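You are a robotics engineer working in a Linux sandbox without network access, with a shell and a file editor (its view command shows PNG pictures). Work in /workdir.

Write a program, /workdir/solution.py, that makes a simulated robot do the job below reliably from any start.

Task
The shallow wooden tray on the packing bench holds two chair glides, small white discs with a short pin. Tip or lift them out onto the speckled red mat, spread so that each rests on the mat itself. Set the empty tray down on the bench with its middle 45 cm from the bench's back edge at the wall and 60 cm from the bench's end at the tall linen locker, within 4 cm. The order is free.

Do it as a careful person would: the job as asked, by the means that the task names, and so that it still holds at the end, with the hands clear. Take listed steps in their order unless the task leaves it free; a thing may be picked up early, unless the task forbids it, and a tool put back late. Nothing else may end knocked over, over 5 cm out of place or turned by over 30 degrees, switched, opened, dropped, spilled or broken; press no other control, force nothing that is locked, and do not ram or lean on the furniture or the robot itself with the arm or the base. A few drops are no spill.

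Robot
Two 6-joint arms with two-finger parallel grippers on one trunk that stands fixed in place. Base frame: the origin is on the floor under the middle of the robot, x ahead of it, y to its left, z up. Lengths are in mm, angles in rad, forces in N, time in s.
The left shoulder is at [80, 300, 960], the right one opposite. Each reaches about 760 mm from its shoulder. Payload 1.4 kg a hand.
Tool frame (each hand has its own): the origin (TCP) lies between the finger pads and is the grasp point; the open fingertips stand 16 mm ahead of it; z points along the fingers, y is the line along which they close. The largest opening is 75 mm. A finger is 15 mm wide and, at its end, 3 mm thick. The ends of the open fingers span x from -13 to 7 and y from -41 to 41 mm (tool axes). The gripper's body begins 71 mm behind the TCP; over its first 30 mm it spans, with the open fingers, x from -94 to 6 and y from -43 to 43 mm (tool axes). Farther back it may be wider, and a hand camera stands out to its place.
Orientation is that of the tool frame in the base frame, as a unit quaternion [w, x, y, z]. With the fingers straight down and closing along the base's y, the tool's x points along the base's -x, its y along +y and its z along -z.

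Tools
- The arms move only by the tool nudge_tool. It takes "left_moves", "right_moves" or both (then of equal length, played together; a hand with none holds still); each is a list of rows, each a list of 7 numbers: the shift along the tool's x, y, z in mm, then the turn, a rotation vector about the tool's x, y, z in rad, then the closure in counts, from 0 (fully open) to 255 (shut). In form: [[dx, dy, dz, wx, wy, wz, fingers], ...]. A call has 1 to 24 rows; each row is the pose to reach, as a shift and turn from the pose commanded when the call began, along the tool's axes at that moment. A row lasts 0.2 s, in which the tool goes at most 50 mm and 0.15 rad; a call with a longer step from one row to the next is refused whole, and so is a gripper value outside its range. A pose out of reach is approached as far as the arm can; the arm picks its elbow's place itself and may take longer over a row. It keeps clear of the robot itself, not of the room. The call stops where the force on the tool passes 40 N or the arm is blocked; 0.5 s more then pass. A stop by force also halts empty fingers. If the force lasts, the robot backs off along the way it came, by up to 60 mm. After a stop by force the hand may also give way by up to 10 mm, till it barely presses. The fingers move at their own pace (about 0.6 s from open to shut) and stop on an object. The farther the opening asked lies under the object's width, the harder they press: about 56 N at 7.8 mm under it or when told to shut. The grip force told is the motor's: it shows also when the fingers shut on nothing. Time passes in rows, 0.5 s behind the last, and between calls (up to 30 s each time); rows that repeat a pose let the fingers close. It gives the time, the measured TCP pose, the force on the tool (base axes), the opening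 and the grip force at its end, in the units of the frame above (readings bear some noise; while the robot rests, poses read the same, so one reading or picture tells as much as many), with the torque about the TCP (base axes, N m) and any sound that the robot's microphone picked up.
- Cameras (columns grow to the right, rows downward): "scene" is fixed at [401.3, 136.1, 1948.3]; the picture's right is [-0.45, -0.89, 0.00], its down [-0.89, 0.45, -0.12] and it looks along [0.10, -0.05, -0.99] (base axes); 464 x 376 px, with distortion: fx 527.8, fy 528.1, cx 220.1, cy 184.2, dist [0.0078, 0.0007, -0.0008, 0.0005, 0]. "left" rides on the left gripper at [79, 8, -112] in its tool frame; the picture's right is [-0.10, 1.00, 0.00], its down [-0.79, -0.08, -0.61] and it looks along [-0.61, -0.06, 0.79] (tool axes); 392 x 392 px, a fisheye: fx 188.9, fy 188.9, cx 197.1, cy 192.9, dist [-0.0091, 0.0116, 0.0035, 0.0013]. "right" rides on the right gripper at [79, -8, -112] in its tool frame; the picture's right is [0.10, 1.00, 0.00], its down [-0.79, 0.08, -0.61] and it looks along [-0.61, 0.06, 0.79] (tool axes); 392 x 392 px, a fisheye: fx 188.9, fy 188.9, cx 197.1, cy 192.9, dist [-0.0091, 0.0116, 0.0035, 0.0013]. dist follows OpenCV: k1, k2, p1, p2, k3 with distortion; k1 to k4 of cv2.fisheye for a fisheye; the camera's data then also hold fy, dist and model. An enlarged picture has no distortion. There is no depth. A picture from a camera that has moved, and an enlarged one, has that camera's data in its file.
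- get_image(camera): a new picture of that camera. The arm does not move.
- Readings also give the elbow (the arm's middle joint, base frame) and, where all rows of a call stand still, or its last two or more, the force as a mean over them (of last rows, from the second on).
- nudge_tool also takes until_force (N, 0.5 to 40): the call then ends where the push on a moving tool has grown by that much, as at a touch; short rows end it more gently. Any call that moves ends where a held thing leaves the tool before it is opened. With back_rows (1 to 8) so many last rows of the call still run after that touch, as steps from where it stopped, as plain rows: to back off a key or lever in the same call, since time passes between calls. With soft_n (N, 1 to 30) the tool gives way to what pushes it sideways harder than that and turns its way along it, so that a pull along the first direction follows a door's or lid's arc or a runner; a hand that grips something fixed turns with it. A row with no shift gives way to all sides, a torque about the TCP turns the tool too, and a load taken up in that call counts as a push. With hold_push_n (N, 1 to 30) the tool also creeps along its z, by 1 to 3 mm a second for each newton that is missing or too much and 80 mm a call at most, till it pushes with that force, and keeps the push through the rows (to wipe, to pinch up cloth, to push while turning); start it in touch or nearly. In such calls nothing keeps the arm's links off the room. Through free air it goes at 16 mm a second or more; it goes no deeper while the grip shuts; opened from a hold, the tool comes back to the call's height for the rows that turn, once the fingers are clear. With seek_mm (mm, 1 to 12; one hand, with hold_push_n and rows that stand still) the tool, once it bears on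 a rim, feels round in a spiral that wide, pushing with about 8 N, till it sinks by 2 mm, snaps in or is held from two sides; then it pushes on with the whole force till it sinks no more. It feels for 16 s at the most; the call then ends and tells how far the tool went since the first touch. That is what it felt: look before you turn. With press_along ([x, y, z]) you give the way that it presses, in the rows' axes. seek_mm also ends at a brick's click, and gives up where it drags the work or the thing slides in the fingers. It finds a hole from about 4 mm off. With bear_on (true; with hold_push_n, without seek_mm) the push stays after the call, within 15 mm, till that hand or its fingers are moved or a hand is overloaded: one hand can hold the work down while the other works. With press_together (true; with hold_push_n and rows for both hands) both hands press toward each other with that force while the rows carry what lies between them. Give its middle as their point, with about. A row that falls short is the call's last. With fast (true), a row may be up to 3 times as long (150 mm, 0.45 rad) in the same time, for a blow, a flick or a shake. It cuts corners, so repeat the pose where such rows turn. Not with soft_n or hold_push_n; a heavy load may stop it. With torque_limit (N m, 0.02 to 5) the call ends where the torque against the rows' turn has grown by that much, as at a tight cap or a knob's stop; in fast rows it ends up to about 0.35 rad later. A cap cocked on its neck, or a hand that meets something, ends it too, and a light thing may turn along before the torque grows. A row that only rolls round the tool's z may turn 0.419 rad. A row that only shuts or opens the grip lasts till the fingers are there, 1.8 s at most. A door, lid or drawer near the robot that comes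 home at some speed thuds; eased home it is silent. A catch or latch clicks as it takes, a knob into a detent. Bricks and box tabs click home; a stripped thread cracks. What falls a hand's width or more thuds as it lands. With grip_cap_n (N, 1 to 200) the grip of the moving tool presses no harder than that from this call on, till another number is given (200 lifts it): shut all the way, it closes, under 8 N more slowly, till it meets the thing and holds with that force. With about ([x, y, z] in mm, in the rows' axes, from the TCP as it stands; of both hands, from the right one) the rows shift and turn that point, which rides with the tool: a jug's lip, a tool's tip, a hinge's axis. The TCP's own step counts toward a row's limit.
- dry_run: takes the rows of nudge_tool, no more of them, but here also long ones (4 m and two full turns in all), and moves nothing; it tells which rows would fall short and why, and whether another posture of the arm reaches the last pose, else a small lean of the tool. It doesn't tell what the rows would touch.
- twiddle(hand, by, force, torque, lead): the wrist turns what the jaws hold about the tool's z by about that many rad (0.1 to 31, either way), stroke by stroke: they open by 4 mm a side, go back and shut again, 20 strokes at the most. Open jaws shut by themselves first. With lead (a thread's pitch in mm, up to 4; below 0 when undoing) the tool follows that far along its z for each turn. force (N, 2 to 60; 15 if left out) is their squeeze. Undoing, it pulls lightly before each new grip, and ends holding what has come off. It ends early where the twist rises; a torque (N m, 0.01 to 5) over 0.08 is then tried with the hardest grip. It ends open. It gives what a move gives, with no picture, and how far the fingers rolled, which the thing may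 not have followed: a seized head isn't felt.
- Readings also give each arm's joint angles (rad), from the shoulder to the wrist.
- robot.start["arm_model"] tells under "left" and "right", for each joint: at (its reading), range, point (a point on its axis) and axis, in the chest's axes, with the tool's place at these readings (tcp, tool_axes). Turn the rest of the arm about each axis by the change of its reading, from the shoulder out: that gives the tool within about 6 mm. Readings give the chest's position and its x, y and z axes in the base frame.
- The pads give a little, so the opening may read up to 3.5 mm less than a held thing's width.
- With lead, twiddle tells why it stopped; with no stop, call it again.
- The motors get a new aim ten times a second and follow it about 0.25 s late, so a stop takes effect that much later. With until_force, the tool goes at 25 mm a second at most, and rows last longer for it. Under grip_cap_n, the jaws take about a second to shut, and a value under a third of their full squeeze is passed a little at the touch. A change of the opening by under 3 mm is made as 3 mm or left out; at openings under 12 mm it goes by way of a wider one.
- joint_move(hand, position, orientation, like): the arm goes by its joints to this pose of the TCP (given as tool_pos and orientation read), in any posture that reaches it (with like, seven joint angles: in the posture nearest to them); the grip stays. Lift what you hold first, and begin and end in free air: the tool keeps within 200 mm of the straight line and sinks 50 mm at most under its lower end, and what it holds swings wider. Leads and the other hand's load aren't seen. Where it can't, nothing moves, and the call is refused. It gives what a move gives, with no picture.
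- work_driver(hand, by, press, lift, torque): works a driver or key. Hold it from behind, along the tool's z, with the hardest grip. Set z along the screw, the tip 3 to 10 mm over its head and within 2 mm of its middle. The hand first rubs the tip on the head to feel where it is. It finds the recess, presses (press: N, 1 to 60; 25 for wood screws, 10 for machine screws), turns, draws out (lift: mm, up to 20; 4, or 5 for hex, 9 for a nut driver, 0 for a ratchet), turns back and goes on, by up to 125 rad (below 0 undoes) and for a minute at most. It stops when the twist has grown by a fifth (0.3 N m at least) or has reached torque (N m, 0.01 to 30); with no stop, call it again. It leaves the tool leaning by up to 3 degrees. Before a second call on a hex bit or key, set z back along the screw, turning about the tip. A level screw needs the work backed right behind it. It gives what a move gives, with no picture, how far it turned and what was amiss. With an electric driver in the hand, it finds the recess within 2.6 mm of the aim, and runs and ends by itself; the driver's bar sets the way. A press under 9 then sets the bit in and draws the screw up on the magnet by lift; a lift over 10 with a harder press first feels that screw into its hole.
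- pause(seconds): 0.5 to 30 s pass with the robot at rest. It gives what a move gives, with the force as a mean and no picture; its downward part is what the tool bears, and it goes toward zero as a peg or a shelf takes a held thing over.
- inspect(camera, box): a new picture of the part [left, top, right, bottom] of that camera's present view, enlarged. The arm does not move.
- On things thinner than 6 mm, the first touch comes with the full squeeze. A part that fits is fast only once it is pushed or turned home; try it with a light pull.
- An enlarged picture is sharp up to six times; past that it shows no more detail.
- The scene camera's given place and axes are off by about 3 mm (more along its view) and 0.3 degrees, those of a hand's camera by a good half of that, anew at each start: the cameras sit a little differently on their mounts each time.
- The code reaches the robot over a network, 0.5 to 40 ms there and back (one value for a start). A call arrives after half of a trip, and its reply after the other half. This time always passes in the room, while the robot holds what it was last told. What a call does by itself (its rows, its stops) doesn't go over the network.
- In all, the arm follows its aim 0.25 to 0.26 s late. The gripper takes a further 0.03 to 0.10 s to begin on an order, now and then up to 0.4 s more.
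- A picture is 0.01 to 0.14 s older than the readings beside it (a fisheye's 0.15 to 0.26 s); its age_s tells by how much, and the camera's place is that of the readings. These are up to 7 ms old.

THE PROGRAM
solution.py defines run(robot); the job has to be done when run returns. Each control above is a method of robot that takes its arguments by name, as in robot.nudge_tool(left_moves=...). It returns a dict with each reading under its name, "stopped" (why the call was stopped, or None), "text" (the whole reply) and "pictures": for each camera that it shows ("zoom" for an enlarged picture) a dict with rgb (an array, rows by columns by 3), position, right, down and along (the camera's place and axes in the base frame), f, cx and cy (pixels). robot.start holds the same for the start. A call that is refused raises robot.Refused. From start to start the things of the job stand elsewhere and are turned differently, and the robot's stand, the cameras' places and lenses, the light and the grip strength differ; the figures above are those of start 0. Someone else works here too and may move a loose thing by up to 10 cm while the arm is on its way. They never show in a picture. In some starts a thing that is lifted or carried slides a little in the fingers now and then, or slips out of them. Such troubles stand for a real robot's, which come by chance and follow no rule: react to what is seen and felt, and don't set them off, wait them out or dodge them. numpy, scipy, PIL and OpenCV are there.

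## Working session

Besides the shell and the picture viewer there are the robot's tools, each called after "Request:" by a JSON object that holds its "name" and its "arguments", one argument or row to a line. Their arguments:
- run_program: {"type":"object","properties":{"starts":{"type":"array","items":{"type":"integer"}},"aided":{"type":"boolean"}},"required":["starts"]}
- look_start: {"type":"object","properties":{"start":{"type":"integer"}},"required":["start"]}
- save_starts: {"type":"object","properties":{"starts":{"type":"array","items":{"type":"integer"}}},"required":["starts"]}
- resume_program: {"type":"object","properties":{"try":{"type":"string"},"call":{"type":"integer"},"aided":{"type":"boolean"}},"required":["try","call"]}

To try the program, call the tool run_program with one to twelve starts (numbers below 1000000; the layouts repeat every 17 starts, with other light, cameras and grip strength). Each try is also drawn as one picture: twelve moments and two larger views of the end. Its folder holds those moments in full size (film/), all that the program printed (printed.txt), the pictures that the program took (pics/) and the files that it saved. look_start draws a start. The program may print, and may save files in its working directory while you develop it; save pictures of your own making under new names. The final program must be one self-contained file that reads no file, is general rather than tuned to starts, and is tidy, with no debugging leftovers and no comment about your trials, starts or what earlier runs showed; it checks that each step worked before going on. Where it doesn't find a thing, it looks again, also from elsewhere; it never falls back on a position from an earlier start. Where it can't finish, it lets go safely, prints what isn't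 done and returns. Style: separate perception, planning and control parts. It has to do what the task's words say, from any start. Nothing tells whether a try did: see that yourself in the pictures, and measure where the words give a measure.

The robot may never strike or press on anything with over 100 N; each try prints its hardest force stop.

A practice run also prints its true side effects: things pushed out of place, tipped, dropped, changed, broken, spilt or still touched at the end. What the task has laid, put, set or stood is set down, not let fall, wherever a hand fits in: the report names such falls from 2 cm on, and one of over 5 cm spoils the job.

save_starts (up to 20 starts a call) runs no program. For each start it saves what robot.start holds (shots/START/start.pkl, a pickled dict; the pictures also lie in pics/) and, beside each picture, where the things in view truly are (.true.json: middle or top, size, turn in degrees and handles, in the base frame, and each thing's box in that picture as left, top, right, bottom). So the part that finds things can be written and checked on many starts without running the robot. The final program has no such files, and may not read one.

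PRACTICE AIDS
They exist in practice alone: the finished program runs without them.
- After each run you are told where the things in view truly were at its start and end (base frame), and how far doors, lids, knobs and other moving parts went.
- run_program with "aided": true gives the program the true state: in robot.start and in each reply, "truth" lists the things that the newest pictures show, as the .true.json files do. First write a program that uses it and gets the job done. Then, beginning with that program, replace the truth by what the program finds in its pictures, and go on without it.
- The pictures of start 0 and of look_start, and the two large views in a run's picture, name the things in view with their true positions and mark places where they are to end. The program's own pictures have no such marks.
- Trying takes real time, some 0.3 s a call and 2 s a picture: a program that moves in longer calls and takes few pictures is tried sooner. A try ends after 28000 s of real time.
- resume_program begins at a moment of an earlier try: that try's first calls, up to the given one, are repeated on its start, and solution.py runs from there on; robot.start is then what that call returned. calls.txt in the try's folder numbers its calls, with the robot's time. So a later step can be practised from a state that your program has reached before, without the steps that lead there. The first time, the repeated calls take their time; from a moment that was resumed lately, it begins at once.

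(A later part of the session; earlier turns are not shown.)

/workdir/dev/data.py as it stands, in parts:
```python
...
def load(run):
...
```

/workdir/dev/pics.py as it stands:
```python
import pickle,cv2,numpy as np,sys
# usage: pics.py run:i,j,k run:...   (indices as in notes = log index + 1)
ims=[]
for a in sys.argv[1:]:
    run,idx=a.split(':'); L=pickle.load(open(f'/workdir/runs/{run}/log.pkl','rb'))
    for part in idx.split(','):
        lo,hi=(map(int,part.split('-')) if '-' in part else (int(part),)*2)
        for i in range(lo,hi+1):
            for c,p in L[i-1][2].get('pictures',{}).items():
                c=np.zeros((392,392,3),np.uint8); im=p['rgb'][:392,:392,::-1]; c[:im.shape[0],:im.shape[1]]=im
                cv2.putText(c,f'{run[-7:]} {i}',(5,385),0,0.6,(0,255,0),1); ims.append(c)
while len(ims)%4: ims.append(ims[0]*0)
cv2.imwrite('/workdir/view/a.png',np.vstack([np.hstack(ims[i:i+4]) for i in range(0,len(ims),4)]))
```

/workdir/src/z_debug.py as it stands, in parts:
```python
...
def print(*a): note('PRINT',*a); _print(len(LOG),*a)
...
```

Request:
{"name": "run_program", "arguments": {
  "starts": [4,16,1],
  "aided": true
}}

```text
start 4: the program ran to its end; ended at 180 s after 130 calls; force stops 0; side effects: none; picture: runs/011_start4/film.png
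truly, at the start (base frame, mm): chair glide middle [650.0, 59.0, 871.0], turned 90.0 degrees; scouring pad middle [613.0, -122.0, 865.0], turned -177.0 degrees; chair glide middle [650.0, -1.0, 871.0], turned 90.0 degrees; capsule dish middle [650.0, 29.0, 869.0], turned 90.0 degrees; packing bench top [620.0, 100.0, 860.0], turned -90.0 degrees; rechargeable battery middle [563.0, -331.0, 871.0], turned -90.0 degrees; rechargeable battery middle [582.0, -331.0, 871.0], turned -90.0 degrees; battery tray middle [590.0, -331.0, 867.0], turned -90.0 degrees; rechargeable battery middle [601.0, -331.0, 871.0], turned -90.0 degrees; rechargeable battery middle [620.0, -331.0, 871.0], turned -90.0 degrees; battery test key middle [685.0, -326.0, 880.0], slid to -0.0 (shut 0.0, open 2.0); battery tester middle [703.0, -291.0, 874.0], turned -90.0 degrees; refill beaker middle [610.0, 550.0, 900.0], turned -90.0 degrees; tablet drawer middle [705.0, 320.0, 727.0], slid to 0.0 (shut 0.0, open 330.0); soap drawer middle [705.0, -140.0, 727.0], slid to -0.0 (shut 0.0, open 330.0); bag sealer middle [772.0, 370.0, 902.0], turned -90.0 degrees
truly, at the end (base frame, mm): chair glide middle [616.0, -134.0, 876.0], turned 87.0 degrees; scouring pad middle [613.0, -122.0, 864.0], turned -177.0 degrees; chair glide middle [567.0, -108.0, 876.0], turned 80.0 degrees; capsule dish middle [588.0, 220.0, 869.0], turned 91.0 degrees; packing bench top [620.0, 100.0, 860.0], turned -90.0 degrees; rechargeable battery middle [563.0, -331.0, 871.0], turned -90.0 degrees; rechargeable battery middle [582.0, -331.0, 871.0], turned -90.0 degrees; battery tray middle [590.0, -331.0, 867.0], turned -90.0 degrees; rechargeable battery middle [601.0, -331.0, 871.0], turned -90.0 degrees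; rechargeable battery middle [620.0, -331.0, 871.0], turned -90.0 degrees; refill beaker middle [610.0, 550.0, 900.0], turned -90.0 degrees; battery test key middle [685.0, -326.0, 880.0], slid to -0.0 (shut 0.0, open 2.0)
truly, parts that move: battery test key slides from 0 (shut) to 2 (open) mm: -0 at the start, -0 to -0 on the way, -0 at the end; tablet drawer slides from 0 (shut) to 330 (open) mm: 0 at the start, 0 to 0 on the way, 0 at the end; soap drawer slides from 0 (shut) to 330 (open) mm: -0 at the start, -0 to -0 on the way, -0 at the end; seal time dial turns from 0 (shut) to 200 (open) degrees: 0 at the start, 0 to 0 on the way, 0 at the end; charge key slides from 0 (shut) to 2 (open) mm: -0 at the start, -0 to -0 on the way, -0 at the end; tester contact spring slides from 0 (shut) to 4 (open) mm: -0 at the start, -0 to -0 on the way, -0 at the end; sealer arm turns from -32 (shut) to 0 (open) degrees: -32 at the start, -32 to -32 on the way, -32 at the end; refill drawer slides from 0 (shut) to 330 (open) mm: 0 at the start, 0 to 0 on the way, 0 at the end
75 Trying again: the glide is not to be made out
131 Done.

start 16: the program ran to its end; ended at 127 s after 90 calls; force stops 0; side effects: none; picture: runs/011_start16/film.png
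truly, at the start (base frame, mm): chair glide middle [600.0, 70.0, 871.0], turned 90.0 degrees; scouring pad middle [610.0, -134.0, 865.0], turned -177.0 degrees; chair glide middle [600.0, 10.0, 871.0], turned 90.0 degrees; capsule dish middle [600.0, 40.0, 869.0], turned 90.0 degrees; packing bench top [570.0, 100.0, 860.0], turned -90.0 degrees; rechargeable battery middle [513.0, -320.0, 871.0], turned -90.0 degrees; rechargeable battery middle [532.0, -320.0, 871.0], turned -90.0 degrees; battery tray middle [540.0, -320.0, 867.0], turned -90.0 degrees; rechargeable battery middle [551.0, -320.0, 871.0], turned -90.0 degrees; rechargeable battery middle [570.0, -320.0, 871.0], turned -90.0 degrees; battery test key middle [635.0, -315.0, 880.0], slid to -0.0 (shut 0.0, open 2.0); battery tester middle [653.0, -280.0, 874.0], turned -90.0 degrees; refill beaker middle [560.0, 550.0, 900.0], turned -90.0 degrees; tablet drawer middle [655.0, 320.0, 727.0], slid to 0.0 (shut 0.0, open 330.0); soap drawer middle [655.0, -140.0, 727.0], slid to -0.0 (shut 0.0, open 330.0); bag sealer middle [722.0, 370.0, 902.0], turned -90.0 degrees
truly, at the end (base frame, mm): chair glide middle [555.0, -116.0, 876.0], turned 73.0 degrees; scouring pad middle [610.0, -134.0, 864.0], turned -177.0 degrees; chair glide middle [572.0, -152.0, 876.0], turned 76.0 degrees; capsule dish middle [547.0, 231.0, 869.0], turned 91.0 degrees; packing bench top [570.0, 100.0, 860.0], turned -90.0 degrees; rechargeable battery middle [513.0, -320.0, 871.0], turned -90.0 degrees; rechargeable battery middle [532.0, -320.0, 871.0], turned -90.0 degrees; battery tray middle [540.0, -320.0, 867.0], turned -90.0 degrees; rechargeable battery middle [551.0, -320.0, 871.0], turned -90.0 degrees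; rechargeable battery middle [570.0, -320.0, 871.0], turned -90.0 degrees; refill beaker middle [560.0, 550.0, 900.0], turned -90.0 degrees; battery test key middle [635.0, -315.0, 880.0], slid to -0.0 (shut 0.0, open 2.0); battery tester middle [653.0, -280.0, 874.0], turned -90.0 degrees
truly, parts that move: battery test key slides from 0 (shut) to 2 (open) mm: -0 at the start, -0 to -0 on the way, -0 at the end; tablet drawer slides from 0 (shut) to 330 (open) mm: 0 at the start, 0 to 0 on the way, 0 at the end; soap drawer slides from 0 (shut) to 330 (open) mm: -0 at the start, -0 to -0 on the way, -0 at the end; charge key slides from 0 (shut) to 2 (open) mm: -0 at the start, -0 to -0 on the way, -0 at the end; seal time dial turns from 0 (shut) to 200 (open) degrees: 0 at the start, 0 to 0 on the way, 0 at the end; sealer arm turns from -32 (shut) to 0 (open) degrees: -32 at the start, -32 to -32 on the way, -32 at the end
91 Done.

start 1: the program ran to its end; ended at 137 s after 102 calls; force stops 0; side effects: none; picture: runs/011_start1/film.png
truly, at the start (base frame, mm): chair glide middle [570.0, 150.0, 871.0], turned 90.0 degrees; scouring pad middle [577.0, -78.0, 865.0], turned 1.0 degrees; chair glide middle [570.0, 90.0, 871.0], turned 90.0 degrees; capsule dish middle [570.0, 120.0, 869.0], turned 90.0 degrees; packing bench top [570.0, 150.0, 860.0], turned -90.0 degrees; rechargeable battery middle [483.0, -240.0, 871.0], turned -90.0 degrees; rechargeable battery middle [502.0, -240.0, 871.0], turned -90.0 degrees; battery tray middle [510.0, -240.0, 867.0], turned -90.0 degrees; rechargeable battery middle [521.0, -240.0, 871.0], turned -90.0 degrees; rechargeable battery middle [540.0, -240.0, 871.0], turned -90.0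 degrees; battery test key middle [605.0, -235.0, 880.0], slid to -0.0 (shut 0.0, open 2.0); battery tester middle [623.0, -200.0, 874.0], turned -90.0 degrees; soap drawer middle [655.0, -90.0, 727.0], slid to -0.0 (shut 0.0, open 330.0); linen locker door middle [568.0, -660.0, 955.0], turned to 0.0 degrees (shut 0.0, open 88.0); host's key card middle [720.0, 0.0, 861.0], turned 90.0 degrees; charge key middle [828.0, -202.0, 880.0], slid to -0.0 (shut 0.0, open 2.0)
truly, at the end (base frame, mm): chair glide middle [587.0, -66.0, 876.0], turned 85.0 degrees; scouring pad middle [578.0, -78.0, 864.0], turned 1.0 degrees; chair glide middle [535.0, -66.0, 876.0], turned 74.0 degrees; capsule dish middle [546.0, 254.0, 869.0], turned 70.0 degrees; packing bench top [570.0, 150.0, 860.0], turned -90.0 degrees; rechargeable battery middle [483.0, -240.0, 871.0], turned -90.0 degrees; rechargeable battery middle [502.0, -240.0, 871.0], turned -90.0 degrees; battery tray middle [510.0, -240.0, 867.0], turned -90.0 degrees; rechargeable battery middle [521.0, -240.0, 871.0], turned -90.0 degrees; rechargeable battery middle [540.0, -240.0, 871.0], turned -90.0 degrees; battery test key middle [605.0, -235.0, 880.0], slid to -0.0 (shut 0.0, open 2.0); battery tester middle [623.0, -200.0, 874.0], turned -90.0 degrees; refill beaker middle [560.0, 600.0, 900.0], turned -90.0 degrees; linen locker door middle [568.0, -660.0, 955.0], turned to 0.0 degrees (shut 0.0, open 88.0)
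truly, parts that move: battery test key slides from 0 (shut) to 2 (open) mm: -0 at the start, -0 to -0 on the way, -0 at the end; soap drawer slides from 0 (shut) to 330 (open) mm: -0 at the start, -0 to -0 on the way, -0 at the end; linen locker door turns from 0 (shut) to 88 (open) degrees: 0 at the start, 0 to 0 on the way, 0 at the end; charge key slides from 0 (shut) to 2 (open) mm: -0 at the start, -0 to -0 on the way, -0 at the end; seal time dial turns from 0 (shut) to 200 (open) degrees: 0 at the start, 0 to 0 on the way, 0 at the end; tablet drawer slides from 0 (shut) to 330 (open) mm: 0 at the start, 0 to 0 on the way, 0 at the end; sealer arm turns from -32 (shut) to 0 (open) degrees: -32 at the start, -32 to -32 on the way, -32 at the end
51 Trying again: the fingers missed the glide
103 Done.
```

```bash
cd /workdir && cat > dev/notes.py <<'E'
import pickle,sys,re,numpy as np
run=sys.argv[1]; lo,hi=map(int,sys.argv[2:4])
L=pickle.load(open(f'/workdir/runs/{run}/log.pkl','rb'))
N={}
for l in open(f'/workdir/runs/{run}/notes.txt'):
    if re.match(r'\d+:',l): N.setdefault(int(l.split(':')[0]),[]).append(l.rstrip())
old=None
for i,(n,k,r) in enumerate(L):
    if not lo<=i+1<=hi: continue
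    for l in N.get(i+1,[]): print(re.sub(r' +',' ',re.sub(r'lead \[.*?\]','',l).replace('err(h,s,z)','e'))[:190])
    T=sorted((t['name'][:3],*map(round,t['centre']),round(t['yaw']),round(t.get('tilt',0))) for t in r.get('truth',[]) if t['name'] in('chair glide','capsule dish','scouring pad'))
    if T and T!=old: print('     T',i+1,*[t for t in T if not old or t not in old]); old=T
E
python3 dev/notes.py 011_start1 40 56; python3 dev/notes.py 011_start1 80 103; python3 dev/pics.py 011_start1:43-54,80-103
```

```text
40: move l [536.1 161.5 964. ] e [ 0.8 -1. 1.6] w 18.8 J3 1.63
     T 40 ('cap', 570, 120, 869, 90, 0) ('cha', 535, -66, 876, 74, 0) ('cha', 570, 150, 871, 90, 0) ('sco', 577, -78, 865, 1, 0)
41: look left mat [573.5 -77.5 0.7] tray [563.4 130.5 -90. ] gl [565.1 152.1 864. ] [530.5 -65.1 869. ] [ 665.4 -248.7 860. ] E [0. 1.9 4. 2.6 5.3 2.2]
42: fit [565.1 152.1 864. ] -> [566.2 152. 864.9] [-0.2 -0.4] 55.0
43: move l [566.2 152. 894.9] e [-0.7 1.2 -0.2] w 18.8 J3 1.68
45: track [566.2 152. 864.9] -> [566.9 151.9 864.1] [-0.6 -0.8] 42.5
46: move l [566.9 151.9 874.1] e [ 2.1 -0.7 2.1] T w 18.8 J3 1.72
47: move l [566.4 152.1 873.1] e [-1.2 -0.3 -1.6] T w 15.8 J3 1.72
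     T 47 ('cha', 576, 148, 871, 96, 0)
48: move l [564.9 152.5 870.1] e [ 1.4 -1.2 2.6] T w 15.8 J3 1.74
49: move l [563.5 152.9 867.1] e [ 5.3 -1.4 4.2] T w 15.8 J3 1.75
49: touch above -2.8
     T 49 ('cha', 577, 147, 871, 95, 0)
     T 50 ('cha', 581, 145, 871, 104, 0)
51: opening 0.0 -> 0.0 grip 38.8
51: PRINT Trying again: the fingers missed the glide
     T 52 ('cap', 570, 118, 869, 90, 0) ('cha', 581, 144, 871, 104, 0)
53: opening 15.0 -> 14.9 grip 0.1
54: move l [563.7 151.7 905. ] e [-1.2 -0.6 -0.7] w 14.9 J3 1.71
55: move l [514.5 165.6 970. ] e [-0.4 0.2 1.1] w 14.9 J3 1.77
80: move l [538.9 206.3 939. ] e [ 0.9 0.8 -1.4] w 29.7 J3 1.50
     T 80 ('cap', 570, 118, 869, 90, 0) ('cha', 535, -66, 876, 74, 0) ('cha', 587, -66, 876, 85, 0) ('sco', 578, -78, 864, 1, 0)
81: look left mat [573. -74.4 -0.1] tray [560.9 123. -90. ] gl [579.3 -60.1 869. ] [ 665.9 -248.6 860. ] [530.8 -61.1 869. ] E [-0.1 1.6 4.2 2.2 6.7 3.6]
82: move l [560.9 196.5 899. ] e [2.8 0.8 1. ] w 29.7 J3 1.47
83: look left mat [594.5 -92.6 -90.2] tray [553.4 129. -88. ] gl [578.1 -52.1 869. ] E [ 0. 1.4 3.8 3.1 10. 7.9]
84: move l [549.4 202.7 866. ] e [ 0.9 -1.4 2.1] T w 29.7 J3 1.62
85: move l [547.9 203. 863. ] e [ 2.1 -0.6 3. ] T w 29.7 J3 1.64
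86: move l [546.4 203.3 860. ] e [4.8 0. 4.6] T w 29.7 J3 1.64
86: touch above -4.4
     T 87 ('cap', 572, 120, 869, 92, 0)
88: opening 0.0 -> 2.6 grip 25.8
89: move l [552.4 200.8 880.9] e [-4.3 0.1 -1.7] w 2.6 J3 1.61
     T 89 ('cap', 567, 121, 881, 91, 1)
90: move l [551.8 199.8 880.9] e [-2.2 0.6 -1.4] w 2.6 J3 1.62
     T 90 ('cap', 566, 119, 882, 90, 1)
91: move l [551.6 340.8 880.9] e [ -2.9 -15.7 -2.6] w 2.6 J3 1.69
     T 91 ('cap', 563, 238, 886, 86, 3)
92: move l [551.6 340.8 880.9] e [ -2.8 -15.7 -3.2] w 2.6 J3 1.68
     T 92 ('cap', 563, 237, 885, 87, 3)
93: move l [551.6 340.8 880.9] e [ -2.2 -15.4 -0.8] w 2.6 J3 1.68
     T 93 ('cap', 563, 237, 887, 86, 3)
94: move l [550.1 340.6 861.9] e [ 4.1 -15.1 5.9] T w 2.6 J3 1.72
94: touch above 2.9
     T 94 ('cap', 567, 238, 877, 86, 3)
     T 95 ('cap', 554, 247, 869, 75, 0)
96: opening 30.0 -> 29.7 grip 0.1
97: move l [548.9 346.8 905. ] e [ 0.8 10.4 1.9] w 29.4 J3 1.66
     T 97 ('cap', 546, 254, 869, 70, 0)
98: move l [499.1 351.4 970. ] e [ 1.5 10.8 2.9] w 29.4 J3 1.68
101: look left mat [574.3 -77.8 0.5] tray [538.9 257.5 70. ] gl [530.9 -65.5 869. ] [582.7 -65.7 869. ] [ 614. -254.9 860. ] E [-0.4 1.6 4.2 2.2 7.6 0.2]
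103: PRINT Done.
```

View /workdir/view/a.png

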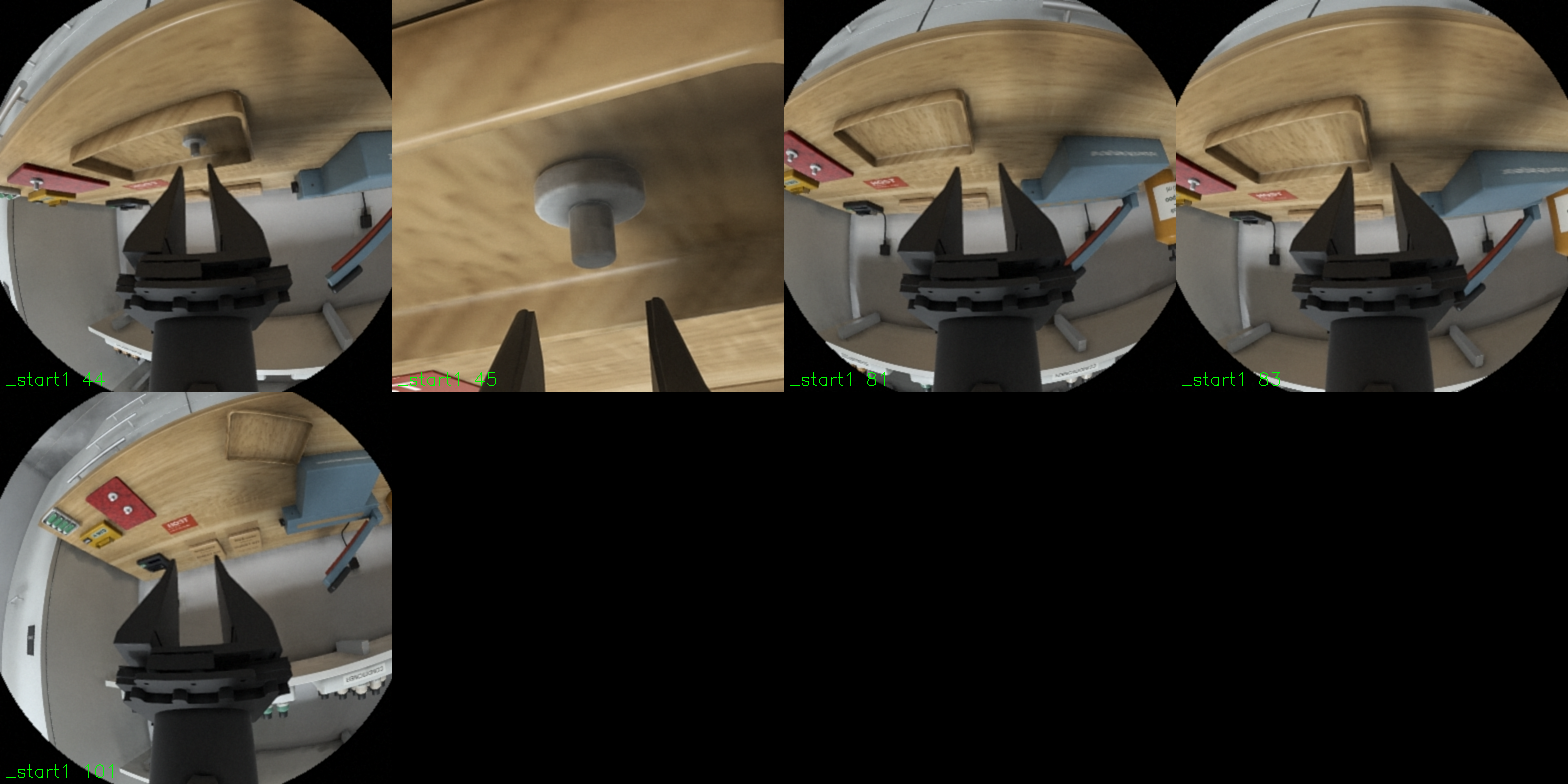

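```bash
cd /workdir && ls && ls dev src && wc -l src/* && cat src/a_head.py src/b_view.py src/c_survey.py
```

```text
dev
pics
runs
shots
solution.py
src
start0
view
dev:
build.sh
calib_study.py
cam.py
data.py
ed.py
head.py
kin.py
montage.py
notes.py
pics.py
result.py
sol.py
t_bias.py
t_fit.py
t_scene.py
t_survey.py
t_things.py
t_tray.py

src:
a_head.py
b_view.py
c_survey.py
d_things.py
e_plan.py
f_control.py
g_job.py
z_debug.py
  117 src/a_head.py
  122 src/b_view.py
  215 src/c_survey.py
  294 src/d_things.py
  197 src/e_plan.py
  139 src/f_control.py
  211 src/g_job.py
   45 src/z_debug.py
 1340 total
"""Lift the two chair glides out of the tray onto the red mat, then set the tray at its place.

Lengths are in mm and angles in rad; poses are 4 x 4 matrices in the base frame.
"""
from dataclasses import dataclass

import cv2
import numpy as np
from scipy import ndimage
from scipy.optimize import least_squares
from scipy.spatial.transform import Rotation

# The job: where the tray's middle belongs.
FROM_BACK_EDGE = 450.0
FROM_LOCKER_END = 600.0
GLIDE_COUNT = 2

# Sizes of the things.
MAT_SIZE = np.array([150.0, 100.0])
MAT_HEIGHT, MAT_BEVEL = 9.0, 0.85
TRAY_SIZE = np.array([150.0, 100.0])
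TRAY_HEIGHT, TRAY_FLOOR, TRAY_WALL, TRAY_TAPER = 18.0, 4.0, 3.0, 2.5
DISC_RADIUS, DISC_HEIGHT = 10.0, 5.0
PIN_RADIUS, PIN_MIDDLE, GLIDE_HEIGHT = 4.0, 10.0, 15.0
GLIDE_FILLET = 1.0
GLIDE_MIDDLE = 10.0                    # above the bench, roughly, wherever a glide lies
TIPPED_OVER = 2.1                      # tilt of a glide that lies on its disc's edge and its pin

# First guesses for the bench, which the survey refines.
USUAL_BENCH_HEIGHT, USUAL_TOP_THICKNESS = 860.0, 35.0
WORK_AREA = ((380.0, 820.0), (-450.0, 500.0))

HANDS = ("left", "right")
UP = np.array([0.0, 0.0, 1.0])


class Trouble(Exception):
    """A step did not work."""


# ---------------------------------------------------------------------------------------------
# Geometry
# ---------------------------------------------------------------------------------------------

def make_pose(rotation=None, position=(0.0, 0.0, 0.0)):
    pose = np.eye(4)
    if rotation is not None:
        pose[:3, :3] = rotation
    pose[:3, 3] = position
    return pose


def turn(vector):
    """Rotation matrix of a rotation vector."""
    return cv2.Rodrigues(np.asarray(vector, float))[0]


def turn_between(start, end):
    """Rotation vector, in the axes of start, that leads to end."""
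    return Rotation.from_matrix(start[:3, :3].T @ end[:3, :3]).as_rotvec()


def small_pose(values):
    """Pose of a rotation vector followed by a shift."""
    return make_pose(turn(values[:3]), values[3:])


def flat_pose(place, height):
    """Pose of a thing that lies level at place = (x, y, yaw)."""
    return make_pose(turn(place[2] * UP), (place[0], place[1], height))


def transform(pose, points):
    return np.asarray(points, float) @ pose[:3, :3].T + pose[:3, 3]


def shifted(pose, shift):
    return make_pose(pose[:3, :3], pose[:3, 3] + shift)


def unit(vectors):
    return vectors / (np.linalg.norm(vectors, axis=-1, keepdims=True) + 1e-12)


def direction(yaw):
    return np.array([np.cos(yaw), np.sin(yaw), 0.0])


def wrap(angle, period=2 * np.pi):
    return (angle + period / 2) % period - period / 2


def inset(place, size, point):
    """How far a point lies inside the rectangle at place; negative outside of it."""
    local = (np.asarray(point)[..., :2] - place[:2]) @ turn(place[2] * UP)[:2, :2]
    return (size / 2 - np.abs(local)).min(axis=-1)


def rectangle_points(place, size, height, shares):
    """Points on the four sides of a rectangle, with each one's outward direction."""
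    points, outward = [], []
    for axis in (0, 1):
        for sign in (-1.0, 1.0):
            normal, along = sign * np.eye(3)[axis], np.eye(3)[1 - axis]
            points.append(normal * size[axis] / 2 + np.outer(shares, along) * size[1 - axis] / 2)
            outward.append(np.tile(normal, (len(shares), 1)))
    pose = flat_pose(place, height)
    return transform(pose, np.vstack(points)), np.vstack(outward) @ pose[:3, :3].T


def plane_grid(centre, yaw, half_size, step, height):
    """Level grid of points whose first index runs along yaw."""
    axes = [np.arange(-round(half / step), round(half / step) + 1) * step for half in half_size]
    first, second = np.meshgrid(*axes, indexing="ij")
    local = np.stack([first, second, np.zeros_like(first)], axis=-1)
    return transform(flat_pose((centre[0], centre[1], yaw), height), local)


# ---------------------------------------------------------------------------------------------
# Perception: pictures
# ---------------------------------------------------------------------------------------------

def camera_pose(picture):
    axes = np.column_stack([picture["right"], picture["down"], picture["along"]])
    return make_pose(axes, picture["position"])


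def white_balance(picture):
    """Channel gains that make the room's grey surfaces grey."""
    colours = picture["rgb"].reshape(-1, 3)[::7].astype(float)
    level = colours.mean(axis=1)
    grey = (level > 50) & (level < 230) & (np.ptp(colours, axis=1) < 0.22 * level)
    if grey.sum() < 200:
        return np.ones(3)
    return 1 / np.median(colours[grey] / level[grey, None], axis=0)


class View:
    """A picture with its camera model and colour maps.

    A hand camera's view also holds the tool's pose as read. Its true pose is that one followed
    by the hand's pose error.
    """

    def __init__(self, camera, picture, gains, mount=None):
        self.camera = camera
        self.model = picture.get("model")
        self.distortion = picture.get("dist")
        self.focal = np.array([picture["f"], picture.get("fy", picture["f"])])
        self.centre = np.array([picture["cx"], picture["cy"]])
        self.pose = camera_pose(picture)
        self.mount = mount
        self.tool = None if mount is None else self.pose @ np.linalg.inv(mount)

        colour = cv2.GaussianBlur(picture["rgb"].astype(np.float32), (0, 0), 0.7) * gains
        red, green, blue = np.moveaxis(colour.astype(np.float32), 2, 0)
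        total = red + green + blue + 15
        self.light = total / 3
        self.warmth = (red - blue) / total
        self.redness = (red - 2 * green + blue) / total
        self.lit = self.light > 0.3 * np.percentile(self.light, 75)
        woody = (self.warmth > 0.09) & (self.warmth < 0.33) & (self.redness < 0.05) & self.lit
        self.wood_warmth = np.median(self.warmth[woody]) if woody.any() else 0.2
        self.yellow = (green - blue) / (np.median(self.light[woody]) if woody.any() else 120.0)
        self.wood = woody & (self.warmth > 0.62 * self.wood_warmth)
        self.red = (self.redness > 0.09) & (self.warmth > 0.1)

    @property
    def eye(self):
        return self.pose[:3, 3]

    def correct(self, state):
        """Place a hand camera according to its hand's pose error."""
        if self.mount is not None:
            self.pose = self.tool @ small_pose(state[self.camera]) @ self.mount

    def project(self, points):
        x, y, z = np.moveaxis((np.asarray(points, float) - self.eye) @ self.pose[:3, :3], -1, 0)
        if self.model == "fisheye":
            radius = np.hypot(x, y) + 1e-9
            angle = np.minimum(np.arctan2(radius, z), 1.6)
            bent = angle * np.polyval([*self.distortion[::-1], 1.0], angle ** 2)
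            a, b = x * bent / radius, y * bent / radius
        else:
            a, b = x / np.maximum(z, 1e-3), y / np.maximum(z, 1e-3)
        if self.model == "radial":
            k1, k2, p1, p2, k3 = self.distortion
            square = np.minimum(a * a + b * b, 2.0)
            scale = np.polyval([k3, k2, k1, 1.0], square)
            a, b = (a * scale + 2 * p1 * a * b + p2 * (square + 2 * a * a),
                    b * scale + 2 * p2 * a * b + p1 * (square + 2 * b * b))
        return np.stack([a, b], axis=-1) * self.focal + self.centre

    def ray(self, pixel):
        flat = (np.asarray(pixel, float) - self.centre) / self.focal
        if self.model:
            undistort = cv2.fisheye if self.model == "fisheye" else cv2
            flat = undistort.undistortPoints(flat.reshape(1, 1, 2), np.eye(3),
                                             np.asarray(self.distortion, float)).ravel()
        return unit(self.pose[:3, :3] @ np.append(flat, 1.0))

    def point_at(self, pixel, height):
        """Where a pixel's ray meets a level plane below the camera, or None."""
        ray = self.ray(pixel)
        return self.eye + ray * (height - self.eye[2]) / ray[2] if ray[2] < -0.05 else None

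    def scale(self, point):
        """Pixels for each mm at a point, sideways to the line of sight."""
        sideways = unit(np.cross(point - self.eye, UP) + 1e-6)
        return np.linalg.norm(self.project(point + sideways) - self.project(point))

    def sample(self, image, points):
        """Values of an image at a 2-D array of points in space; 0 outside the picture."""
        return pick(image, self.project(points))


def pick(image, pixels):
    """Values of an image at a 2-D array of pixels; 0 outside of it."""
    pixels = np.clip(pixels, -10, 10000).astype(np.float32)
    return cv2.remap(image.astype(np.float32), pixels[..., 0], pixels[..., 1], cv2.INTER_LINEAR)


def softened(errors, softness):
    """Errors whose squares grow ever more slowly beyond softness, so that outliers count little."""
    return np.sign(errors) * softness * np.sqrt(np.log1p((errors / softness) ** 2))


def trace_edges(feature, usable, pixels, normals, reach):
    """Find where a feature rises most along each normal. Gives those pixels and which count."""
    offsets = np.arange(-reach - 1.5, reach + 1.6, 0.25)
    lines = pixels[:, None] + offsets[:, None] * normals[:, None]
    values = pick(feature, lines)
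    clear = pick(usable, lines) > 0.99
    rise = np.where(clear[:, 8:] & clear[:, :-8], values[:, 8:] - values[:, :-8], 0.0)
    rise = ndimage.gaussian_filter1d(rise, 2.0, axis=1)
    best = rise.argmax(axis=1)
    found = (rise.max(axis=1) > 0.022) & (best > 0) & (best < rise.shape[1] - 1)
    return pixels + offsets[4 + best, None] * normals, found


# ---------------------------------------------------------------------------------------------
# Perception: bench, mat and hand poses
#
# The state is a dict of arrays: "height" of the bench's top, its "front" edge (distance, yaw,
# thickness), its "back" edge and its "end" at the locker in the bench's axes, the "mat"
# (x, y, yaw), and each hand's pose error (rotation vector and shift in the tool's axes).
# ---------------------------------------------------------------------------------------------

def bench_pose(state):
    return flat_pose((0.0, 0.0, state["front"][1]), state["height"][0])


def box_mean(image, size):
    return cv2.blur(image, (round(size[1]), round(size[0])), borderType=cv2.BORDER_CONSTANT)


def best_place(score_at, centre, reach, yaws, step):
    """Search places (x, y, yaw) around centre for the best score that score_at gives a grid."""
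    best = (-np.inf, None)
    for yaw in yaws:
        grid = plane_grid(centre, yaw, (reach + 95, reach + 70), step, 0.0)
        score = score_at(grid)
        score[np.linalg.norm(grid[..., :2] - centre[:2], axis=-1) > reach] = -np.inf
        index = np.unravel_index(score.argmax(), score.shape)
        if score[index] > best[0]:
            best = (score[index], np.array([*grid[index][:2], yaw]))
    return best


def coarse_to_fine(score_at, centre, reach, step):
    yaws = np.radians(np.arange(-90, 90, 5))
    _, place = best_place(lambda grid: score_at(grid, step), centre, reach, yaws, step)
    yaws = place[2] + np.radians(np.arange(-4, 4.1, 1))
    return best_place(lambda grid: score_at(grid, 1.0), place, 3 * step, yaws, 1.0)


def find_mat(view, height):
    """The place of the mat-sized rectangle that holds the most red and least wood, or None."""
    top = (height + MAT_HEIGHT) * UP
    votes = view.red.astype(np.float32) - view.wood
    area = np.array(WORK_AREA)
    grid = plane_grid(area.mean(axis=1), 0.0, np.ptp(area, axis=1) / 2, 5.0, 0.0)
    density = box_mean(view.sample(view.red, grid + top), (20, 20))
    rough = grid[np.unravel_index(density.argmax(), density.shape)]

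    def score_at(grid, step):
        return box_mean(view.sample(votes, grid + top), MAT_SIZE / step)

    score, place = coarse_to_fine(score_at, rough, 70.0, 3.0)
    return place if score > 0.45 else None


def wood_borders(view, pose, along, across):
    """Along lines across the bench (in the plane of pose), where wood begins and where it ends.

    The lines run in the x direction of pose at the y values given by along.
    """
    x, y = np.meshgrid(across, along)
    points = transform(pose, np.stack([x, y, np.zeros_like(x)], axis=-1))
    wood = ndimage.binary_opening(view.sample(view.wood, points) > 0.5, np.ones((1, 5)))
    labels, count = ndimage.label(wood)
    if count:
        sizes = np.bincount(labels.ravel())[1:]
        wood = np.isin(labels, 1 + np.flatnonzero(sizes > 0.1 * sizes.max()))
    seen = view.sample(view.lit, points) > 0.5
    first, last = wood.argmax(axis=1), len(across) - 1 - wood[:, ::-1].argmax(axis=1)
    lines = np.arange(len(along))
    borders = []
    for index, outside in ((first, first - 4), (last, last + 4)):
        valid = (wood.any(axis=1) & (outside >= 0) & (outside < len(across))
                 & seen[lines, np.clip(outside, 0, len(across) - 1)])
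        borders.append(np.column_stack([across[index], along])[valid])
    return borders


def most_common(values, tolerance):
    """The value that most others lie near, and how many do."""
    if len(values) == 0:
        return 0.0, 0
    near = np.abs(values[:, None] - values) < tolerance
    group = near[near.sum(axis=1).argmax()]
    return np.median(values[group]), group.sum()


def find_front_edge(view, height):
    """The bench's front edge as (distance, yaw, thickness), or None."""
    points, _ = wood_borders(view, make_pose(position=height * UP),
                             np.arange(-500.0, 700.0, 10.0), np.arange(250.0, 900.0, 2.0))
    lines = [(*most_common(points @ direction(yaw)[:2], 5.0), yaw)
             for yaw in np.radians(np.arange(-25, 25.1, 0.5))]
    distance, votes, yaw = max(lines, key=lambda line: line[1])
    if votes < 12:
        return None
    before = max(0.0, distance - view.eye @ direction(yaw))
    lower_edge = before * USUAL_TOP_THICKNESS / (view.eye[2] - height)
    return np.array([distance + lower_edge, yaw, USUAL_TOP_THICKNESS])


def find_far_edges(views, state):
    """The bench's back edge and its end at the locker, on the right, in the bench's axes."""
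    pose, front = bench_pose(state), state["front"][0]
    sideways = pose @ make_pose(turn(np.pi / 2 * UP))
    backs, ends = [], []
    for view in views:
        middle = view.eye[1]
        backs += list(wood_borders(view, pose, np.arange(middle - 450, middle + 300, 8.0),
                                   np.arange(front, front + 900, 3.0))[1][:, 0])
        ends += list(wood_borders(view, sideways, -np.arange(front + 10, front + 450, 8.0),
                                  np.arange(-900.0, 300.0, 3.0))[0][:, 0])
    (back, back_votes), (end, end_votes) = (most_common(np.array(v), 10.0) for v in (backs, ends))
    if min(back_votes, end_votes) < 12:
        return None
    return {"back": np.array([back]), "end": np.array([end])}


def outline(state, eye, behind_front):
    """Points on the outlines of mat and bench as seen from eye: places, inward directions, and
    which belong to the mat. Of a side that faces the eye, the lower edge is the outline."""
    height, (front, _, thickness) = state["height"][0], state["front"]
    mat, outward = rectangle_points(state["mat"], MAT_SIZE - 2 * MAT_BEVEL, height + MAT_BEVEL,
                                    np.linspace(-0.75, 0.75, 12))
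    mat[:, 2] += (MAT_HEIGHT - 2 * MAT_BEVEL) * (((eye - mat) * outward).sum(axis=1) < 0)

    end = state["end"][0] if "end" in state else -300.0
    along = end + np.linspace(15, 950, 50)
    edges = [(front, along, 0.0 if behind_front else -thickness, (1, 0, 0))]
    if "back" in state:
        back = state["back"][0]
        edges.append((back, end + np.linspace(15, 600, 40), 0.0, (-1, 0, 0)))
        edges.append((np.linspace(front + 15, back - 15, 30), end, 0.0, (0, 1, 0)))
    lines = [np.column_stack(np.broadcast_arrays(*edge[:3])) for edge in edges]
    inward = np.vstack([np.tile(edge[3], (len(line), 1)) for edge, line in zip(edges, lines)])
    pose = bench_pose(state)
    points = np.vstack([mat, transform(pose, np.vstack(lines))])
    inward = np.vstack([-outward, inward @ pose[:3, :3].T])
    return points, inward, np.arange(len(points)) < len(mat)


def match_outline(view, state, reach):
    """Match the outline to a view's colour edges. Gives a function for the misfits in pixels."""
    view.correct(state)
    eye = view.eye.copy()
    behind_front = eye @ direction(state["front"][1]) > state["front"][0]
    points, inward, on_mat = outline(state, eye, behind_front)
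    pixels = view.project(points)
    tangents = view.project(points + np.cross(inward, UP)) - pixels
    normals = unit(tangents[:, ::-1] * (1, -1))
    normals *= np.sign(((view.project(points + inward) - pixels) * normals).sum(axis=1))[:, None]
    edges, found = pixels.copy(), np.zeros(len(points), bool)
    for feature, usable, part in ((-view.yellow / 2, np.ones_like(view.lit), on_mat),
                                  (view.yellow / 1.5, view.lit & ~view.red, ~on_mat)):
        edges[part], found[part] = trace_edges(feature, usable, pixels[part], normals[part], reach)

    def misfit(trial):
        view.correct(trial)
        now = view.project(outline(trial, eye, behind_front)[0][found])
        return ((now - edges[found]) * normals[found]).sum(axis=1)

    return misfit


def adjust(views, state, spreads, reaches):
    """Fit the parts of the state named in spreads to the views' edges, in place.

    The spreads tell how far each value may plausibly be off. Gives the number of outline points
    that agree with each view.
    """
    names = list(spreads)
    prior = np.concatenate([state[name] for name in names])
    spread = np.concatenate([spreads[name] for name in names])
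    splits = np.cumsum([len(spreads[name]) for name in names])[:-1]

    def state_at(change):
        return {**state, **dict(zip(names, np.split(prior + change * spread, splits)))}

    change = np.zeros(len(prior))
    for reach in reaches:
        misfits = [match_outline(view, state_at(change), reach) for view in views]
        softness = reach / 4

        def residuals(change):
            trial = state_at(change)
            errors = np.concatenate([misfit(trial) for misfit in misfits])
            return np.concatenate([softened(errors, softness) / max(0.8, softness / 2), change])

        change = least_squares(residuals, change, max_nfev=5).x
    state.update(state_at(change))
    return [int((np.abs(misfit(state)) < 1.0).sum()) for misfit in misfits]


def aim_hand(view, state):
    """The hand's rough angular error: the turn that puts red and wood where they belong."""
    height = state["height"][0]
    shares = np.linspace(-0.8, 0.8, 5)
    edge = np.column_stack([np.full(30, state["front"][0]), np.linspace(-250, 450, 30),
                            np.zeros(30)])
    edge = transform(bench_pose(state), edge)
    inward = direction(state["front"][1])
    tests = [(view.red, rectangle_points(state["mat"], MAT_SIZE - 20, height + 5, shares)[0], 1),
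             (view.red, rectangle_points(state["mat"], MAT_SIZE + 30, height + 5, shares)[0], -1),
             (view.wood, edge + 5 * inward, 1),
             (view.wood, edge - 12 * inward - state["front"][2] * UP, -1)]
    steps = np.radians(np.arange(-9, 9.1, 1.5))
    turns = np.stack(np.meshgrid(steps, steps, steps), axis=-1).reshape(-1, 3)
    undo = Rotation.from_rotvec(-turns @ view.tool[:3, :3].T).as_matrix()
    view.correct({view.camera: np.zeros(6)})
    score = -3 * (turns ** 2).sum(axis=1)
    pivot = view.tool[:3, 3]
    for mask, points, sign in tests:
        seen_as = np.einsum("tij,pj->tpi", undo, points - pivot) + pivot
        blurred = cv2.GaussianBlur(mask.astype(np.float32), (0, 0), 1.5)
        score += sign * view.sample(blurred, seen_as).mean(axis=1)
    return np.concatenate([turns[score.argmax()], np.zeros(3)])
```

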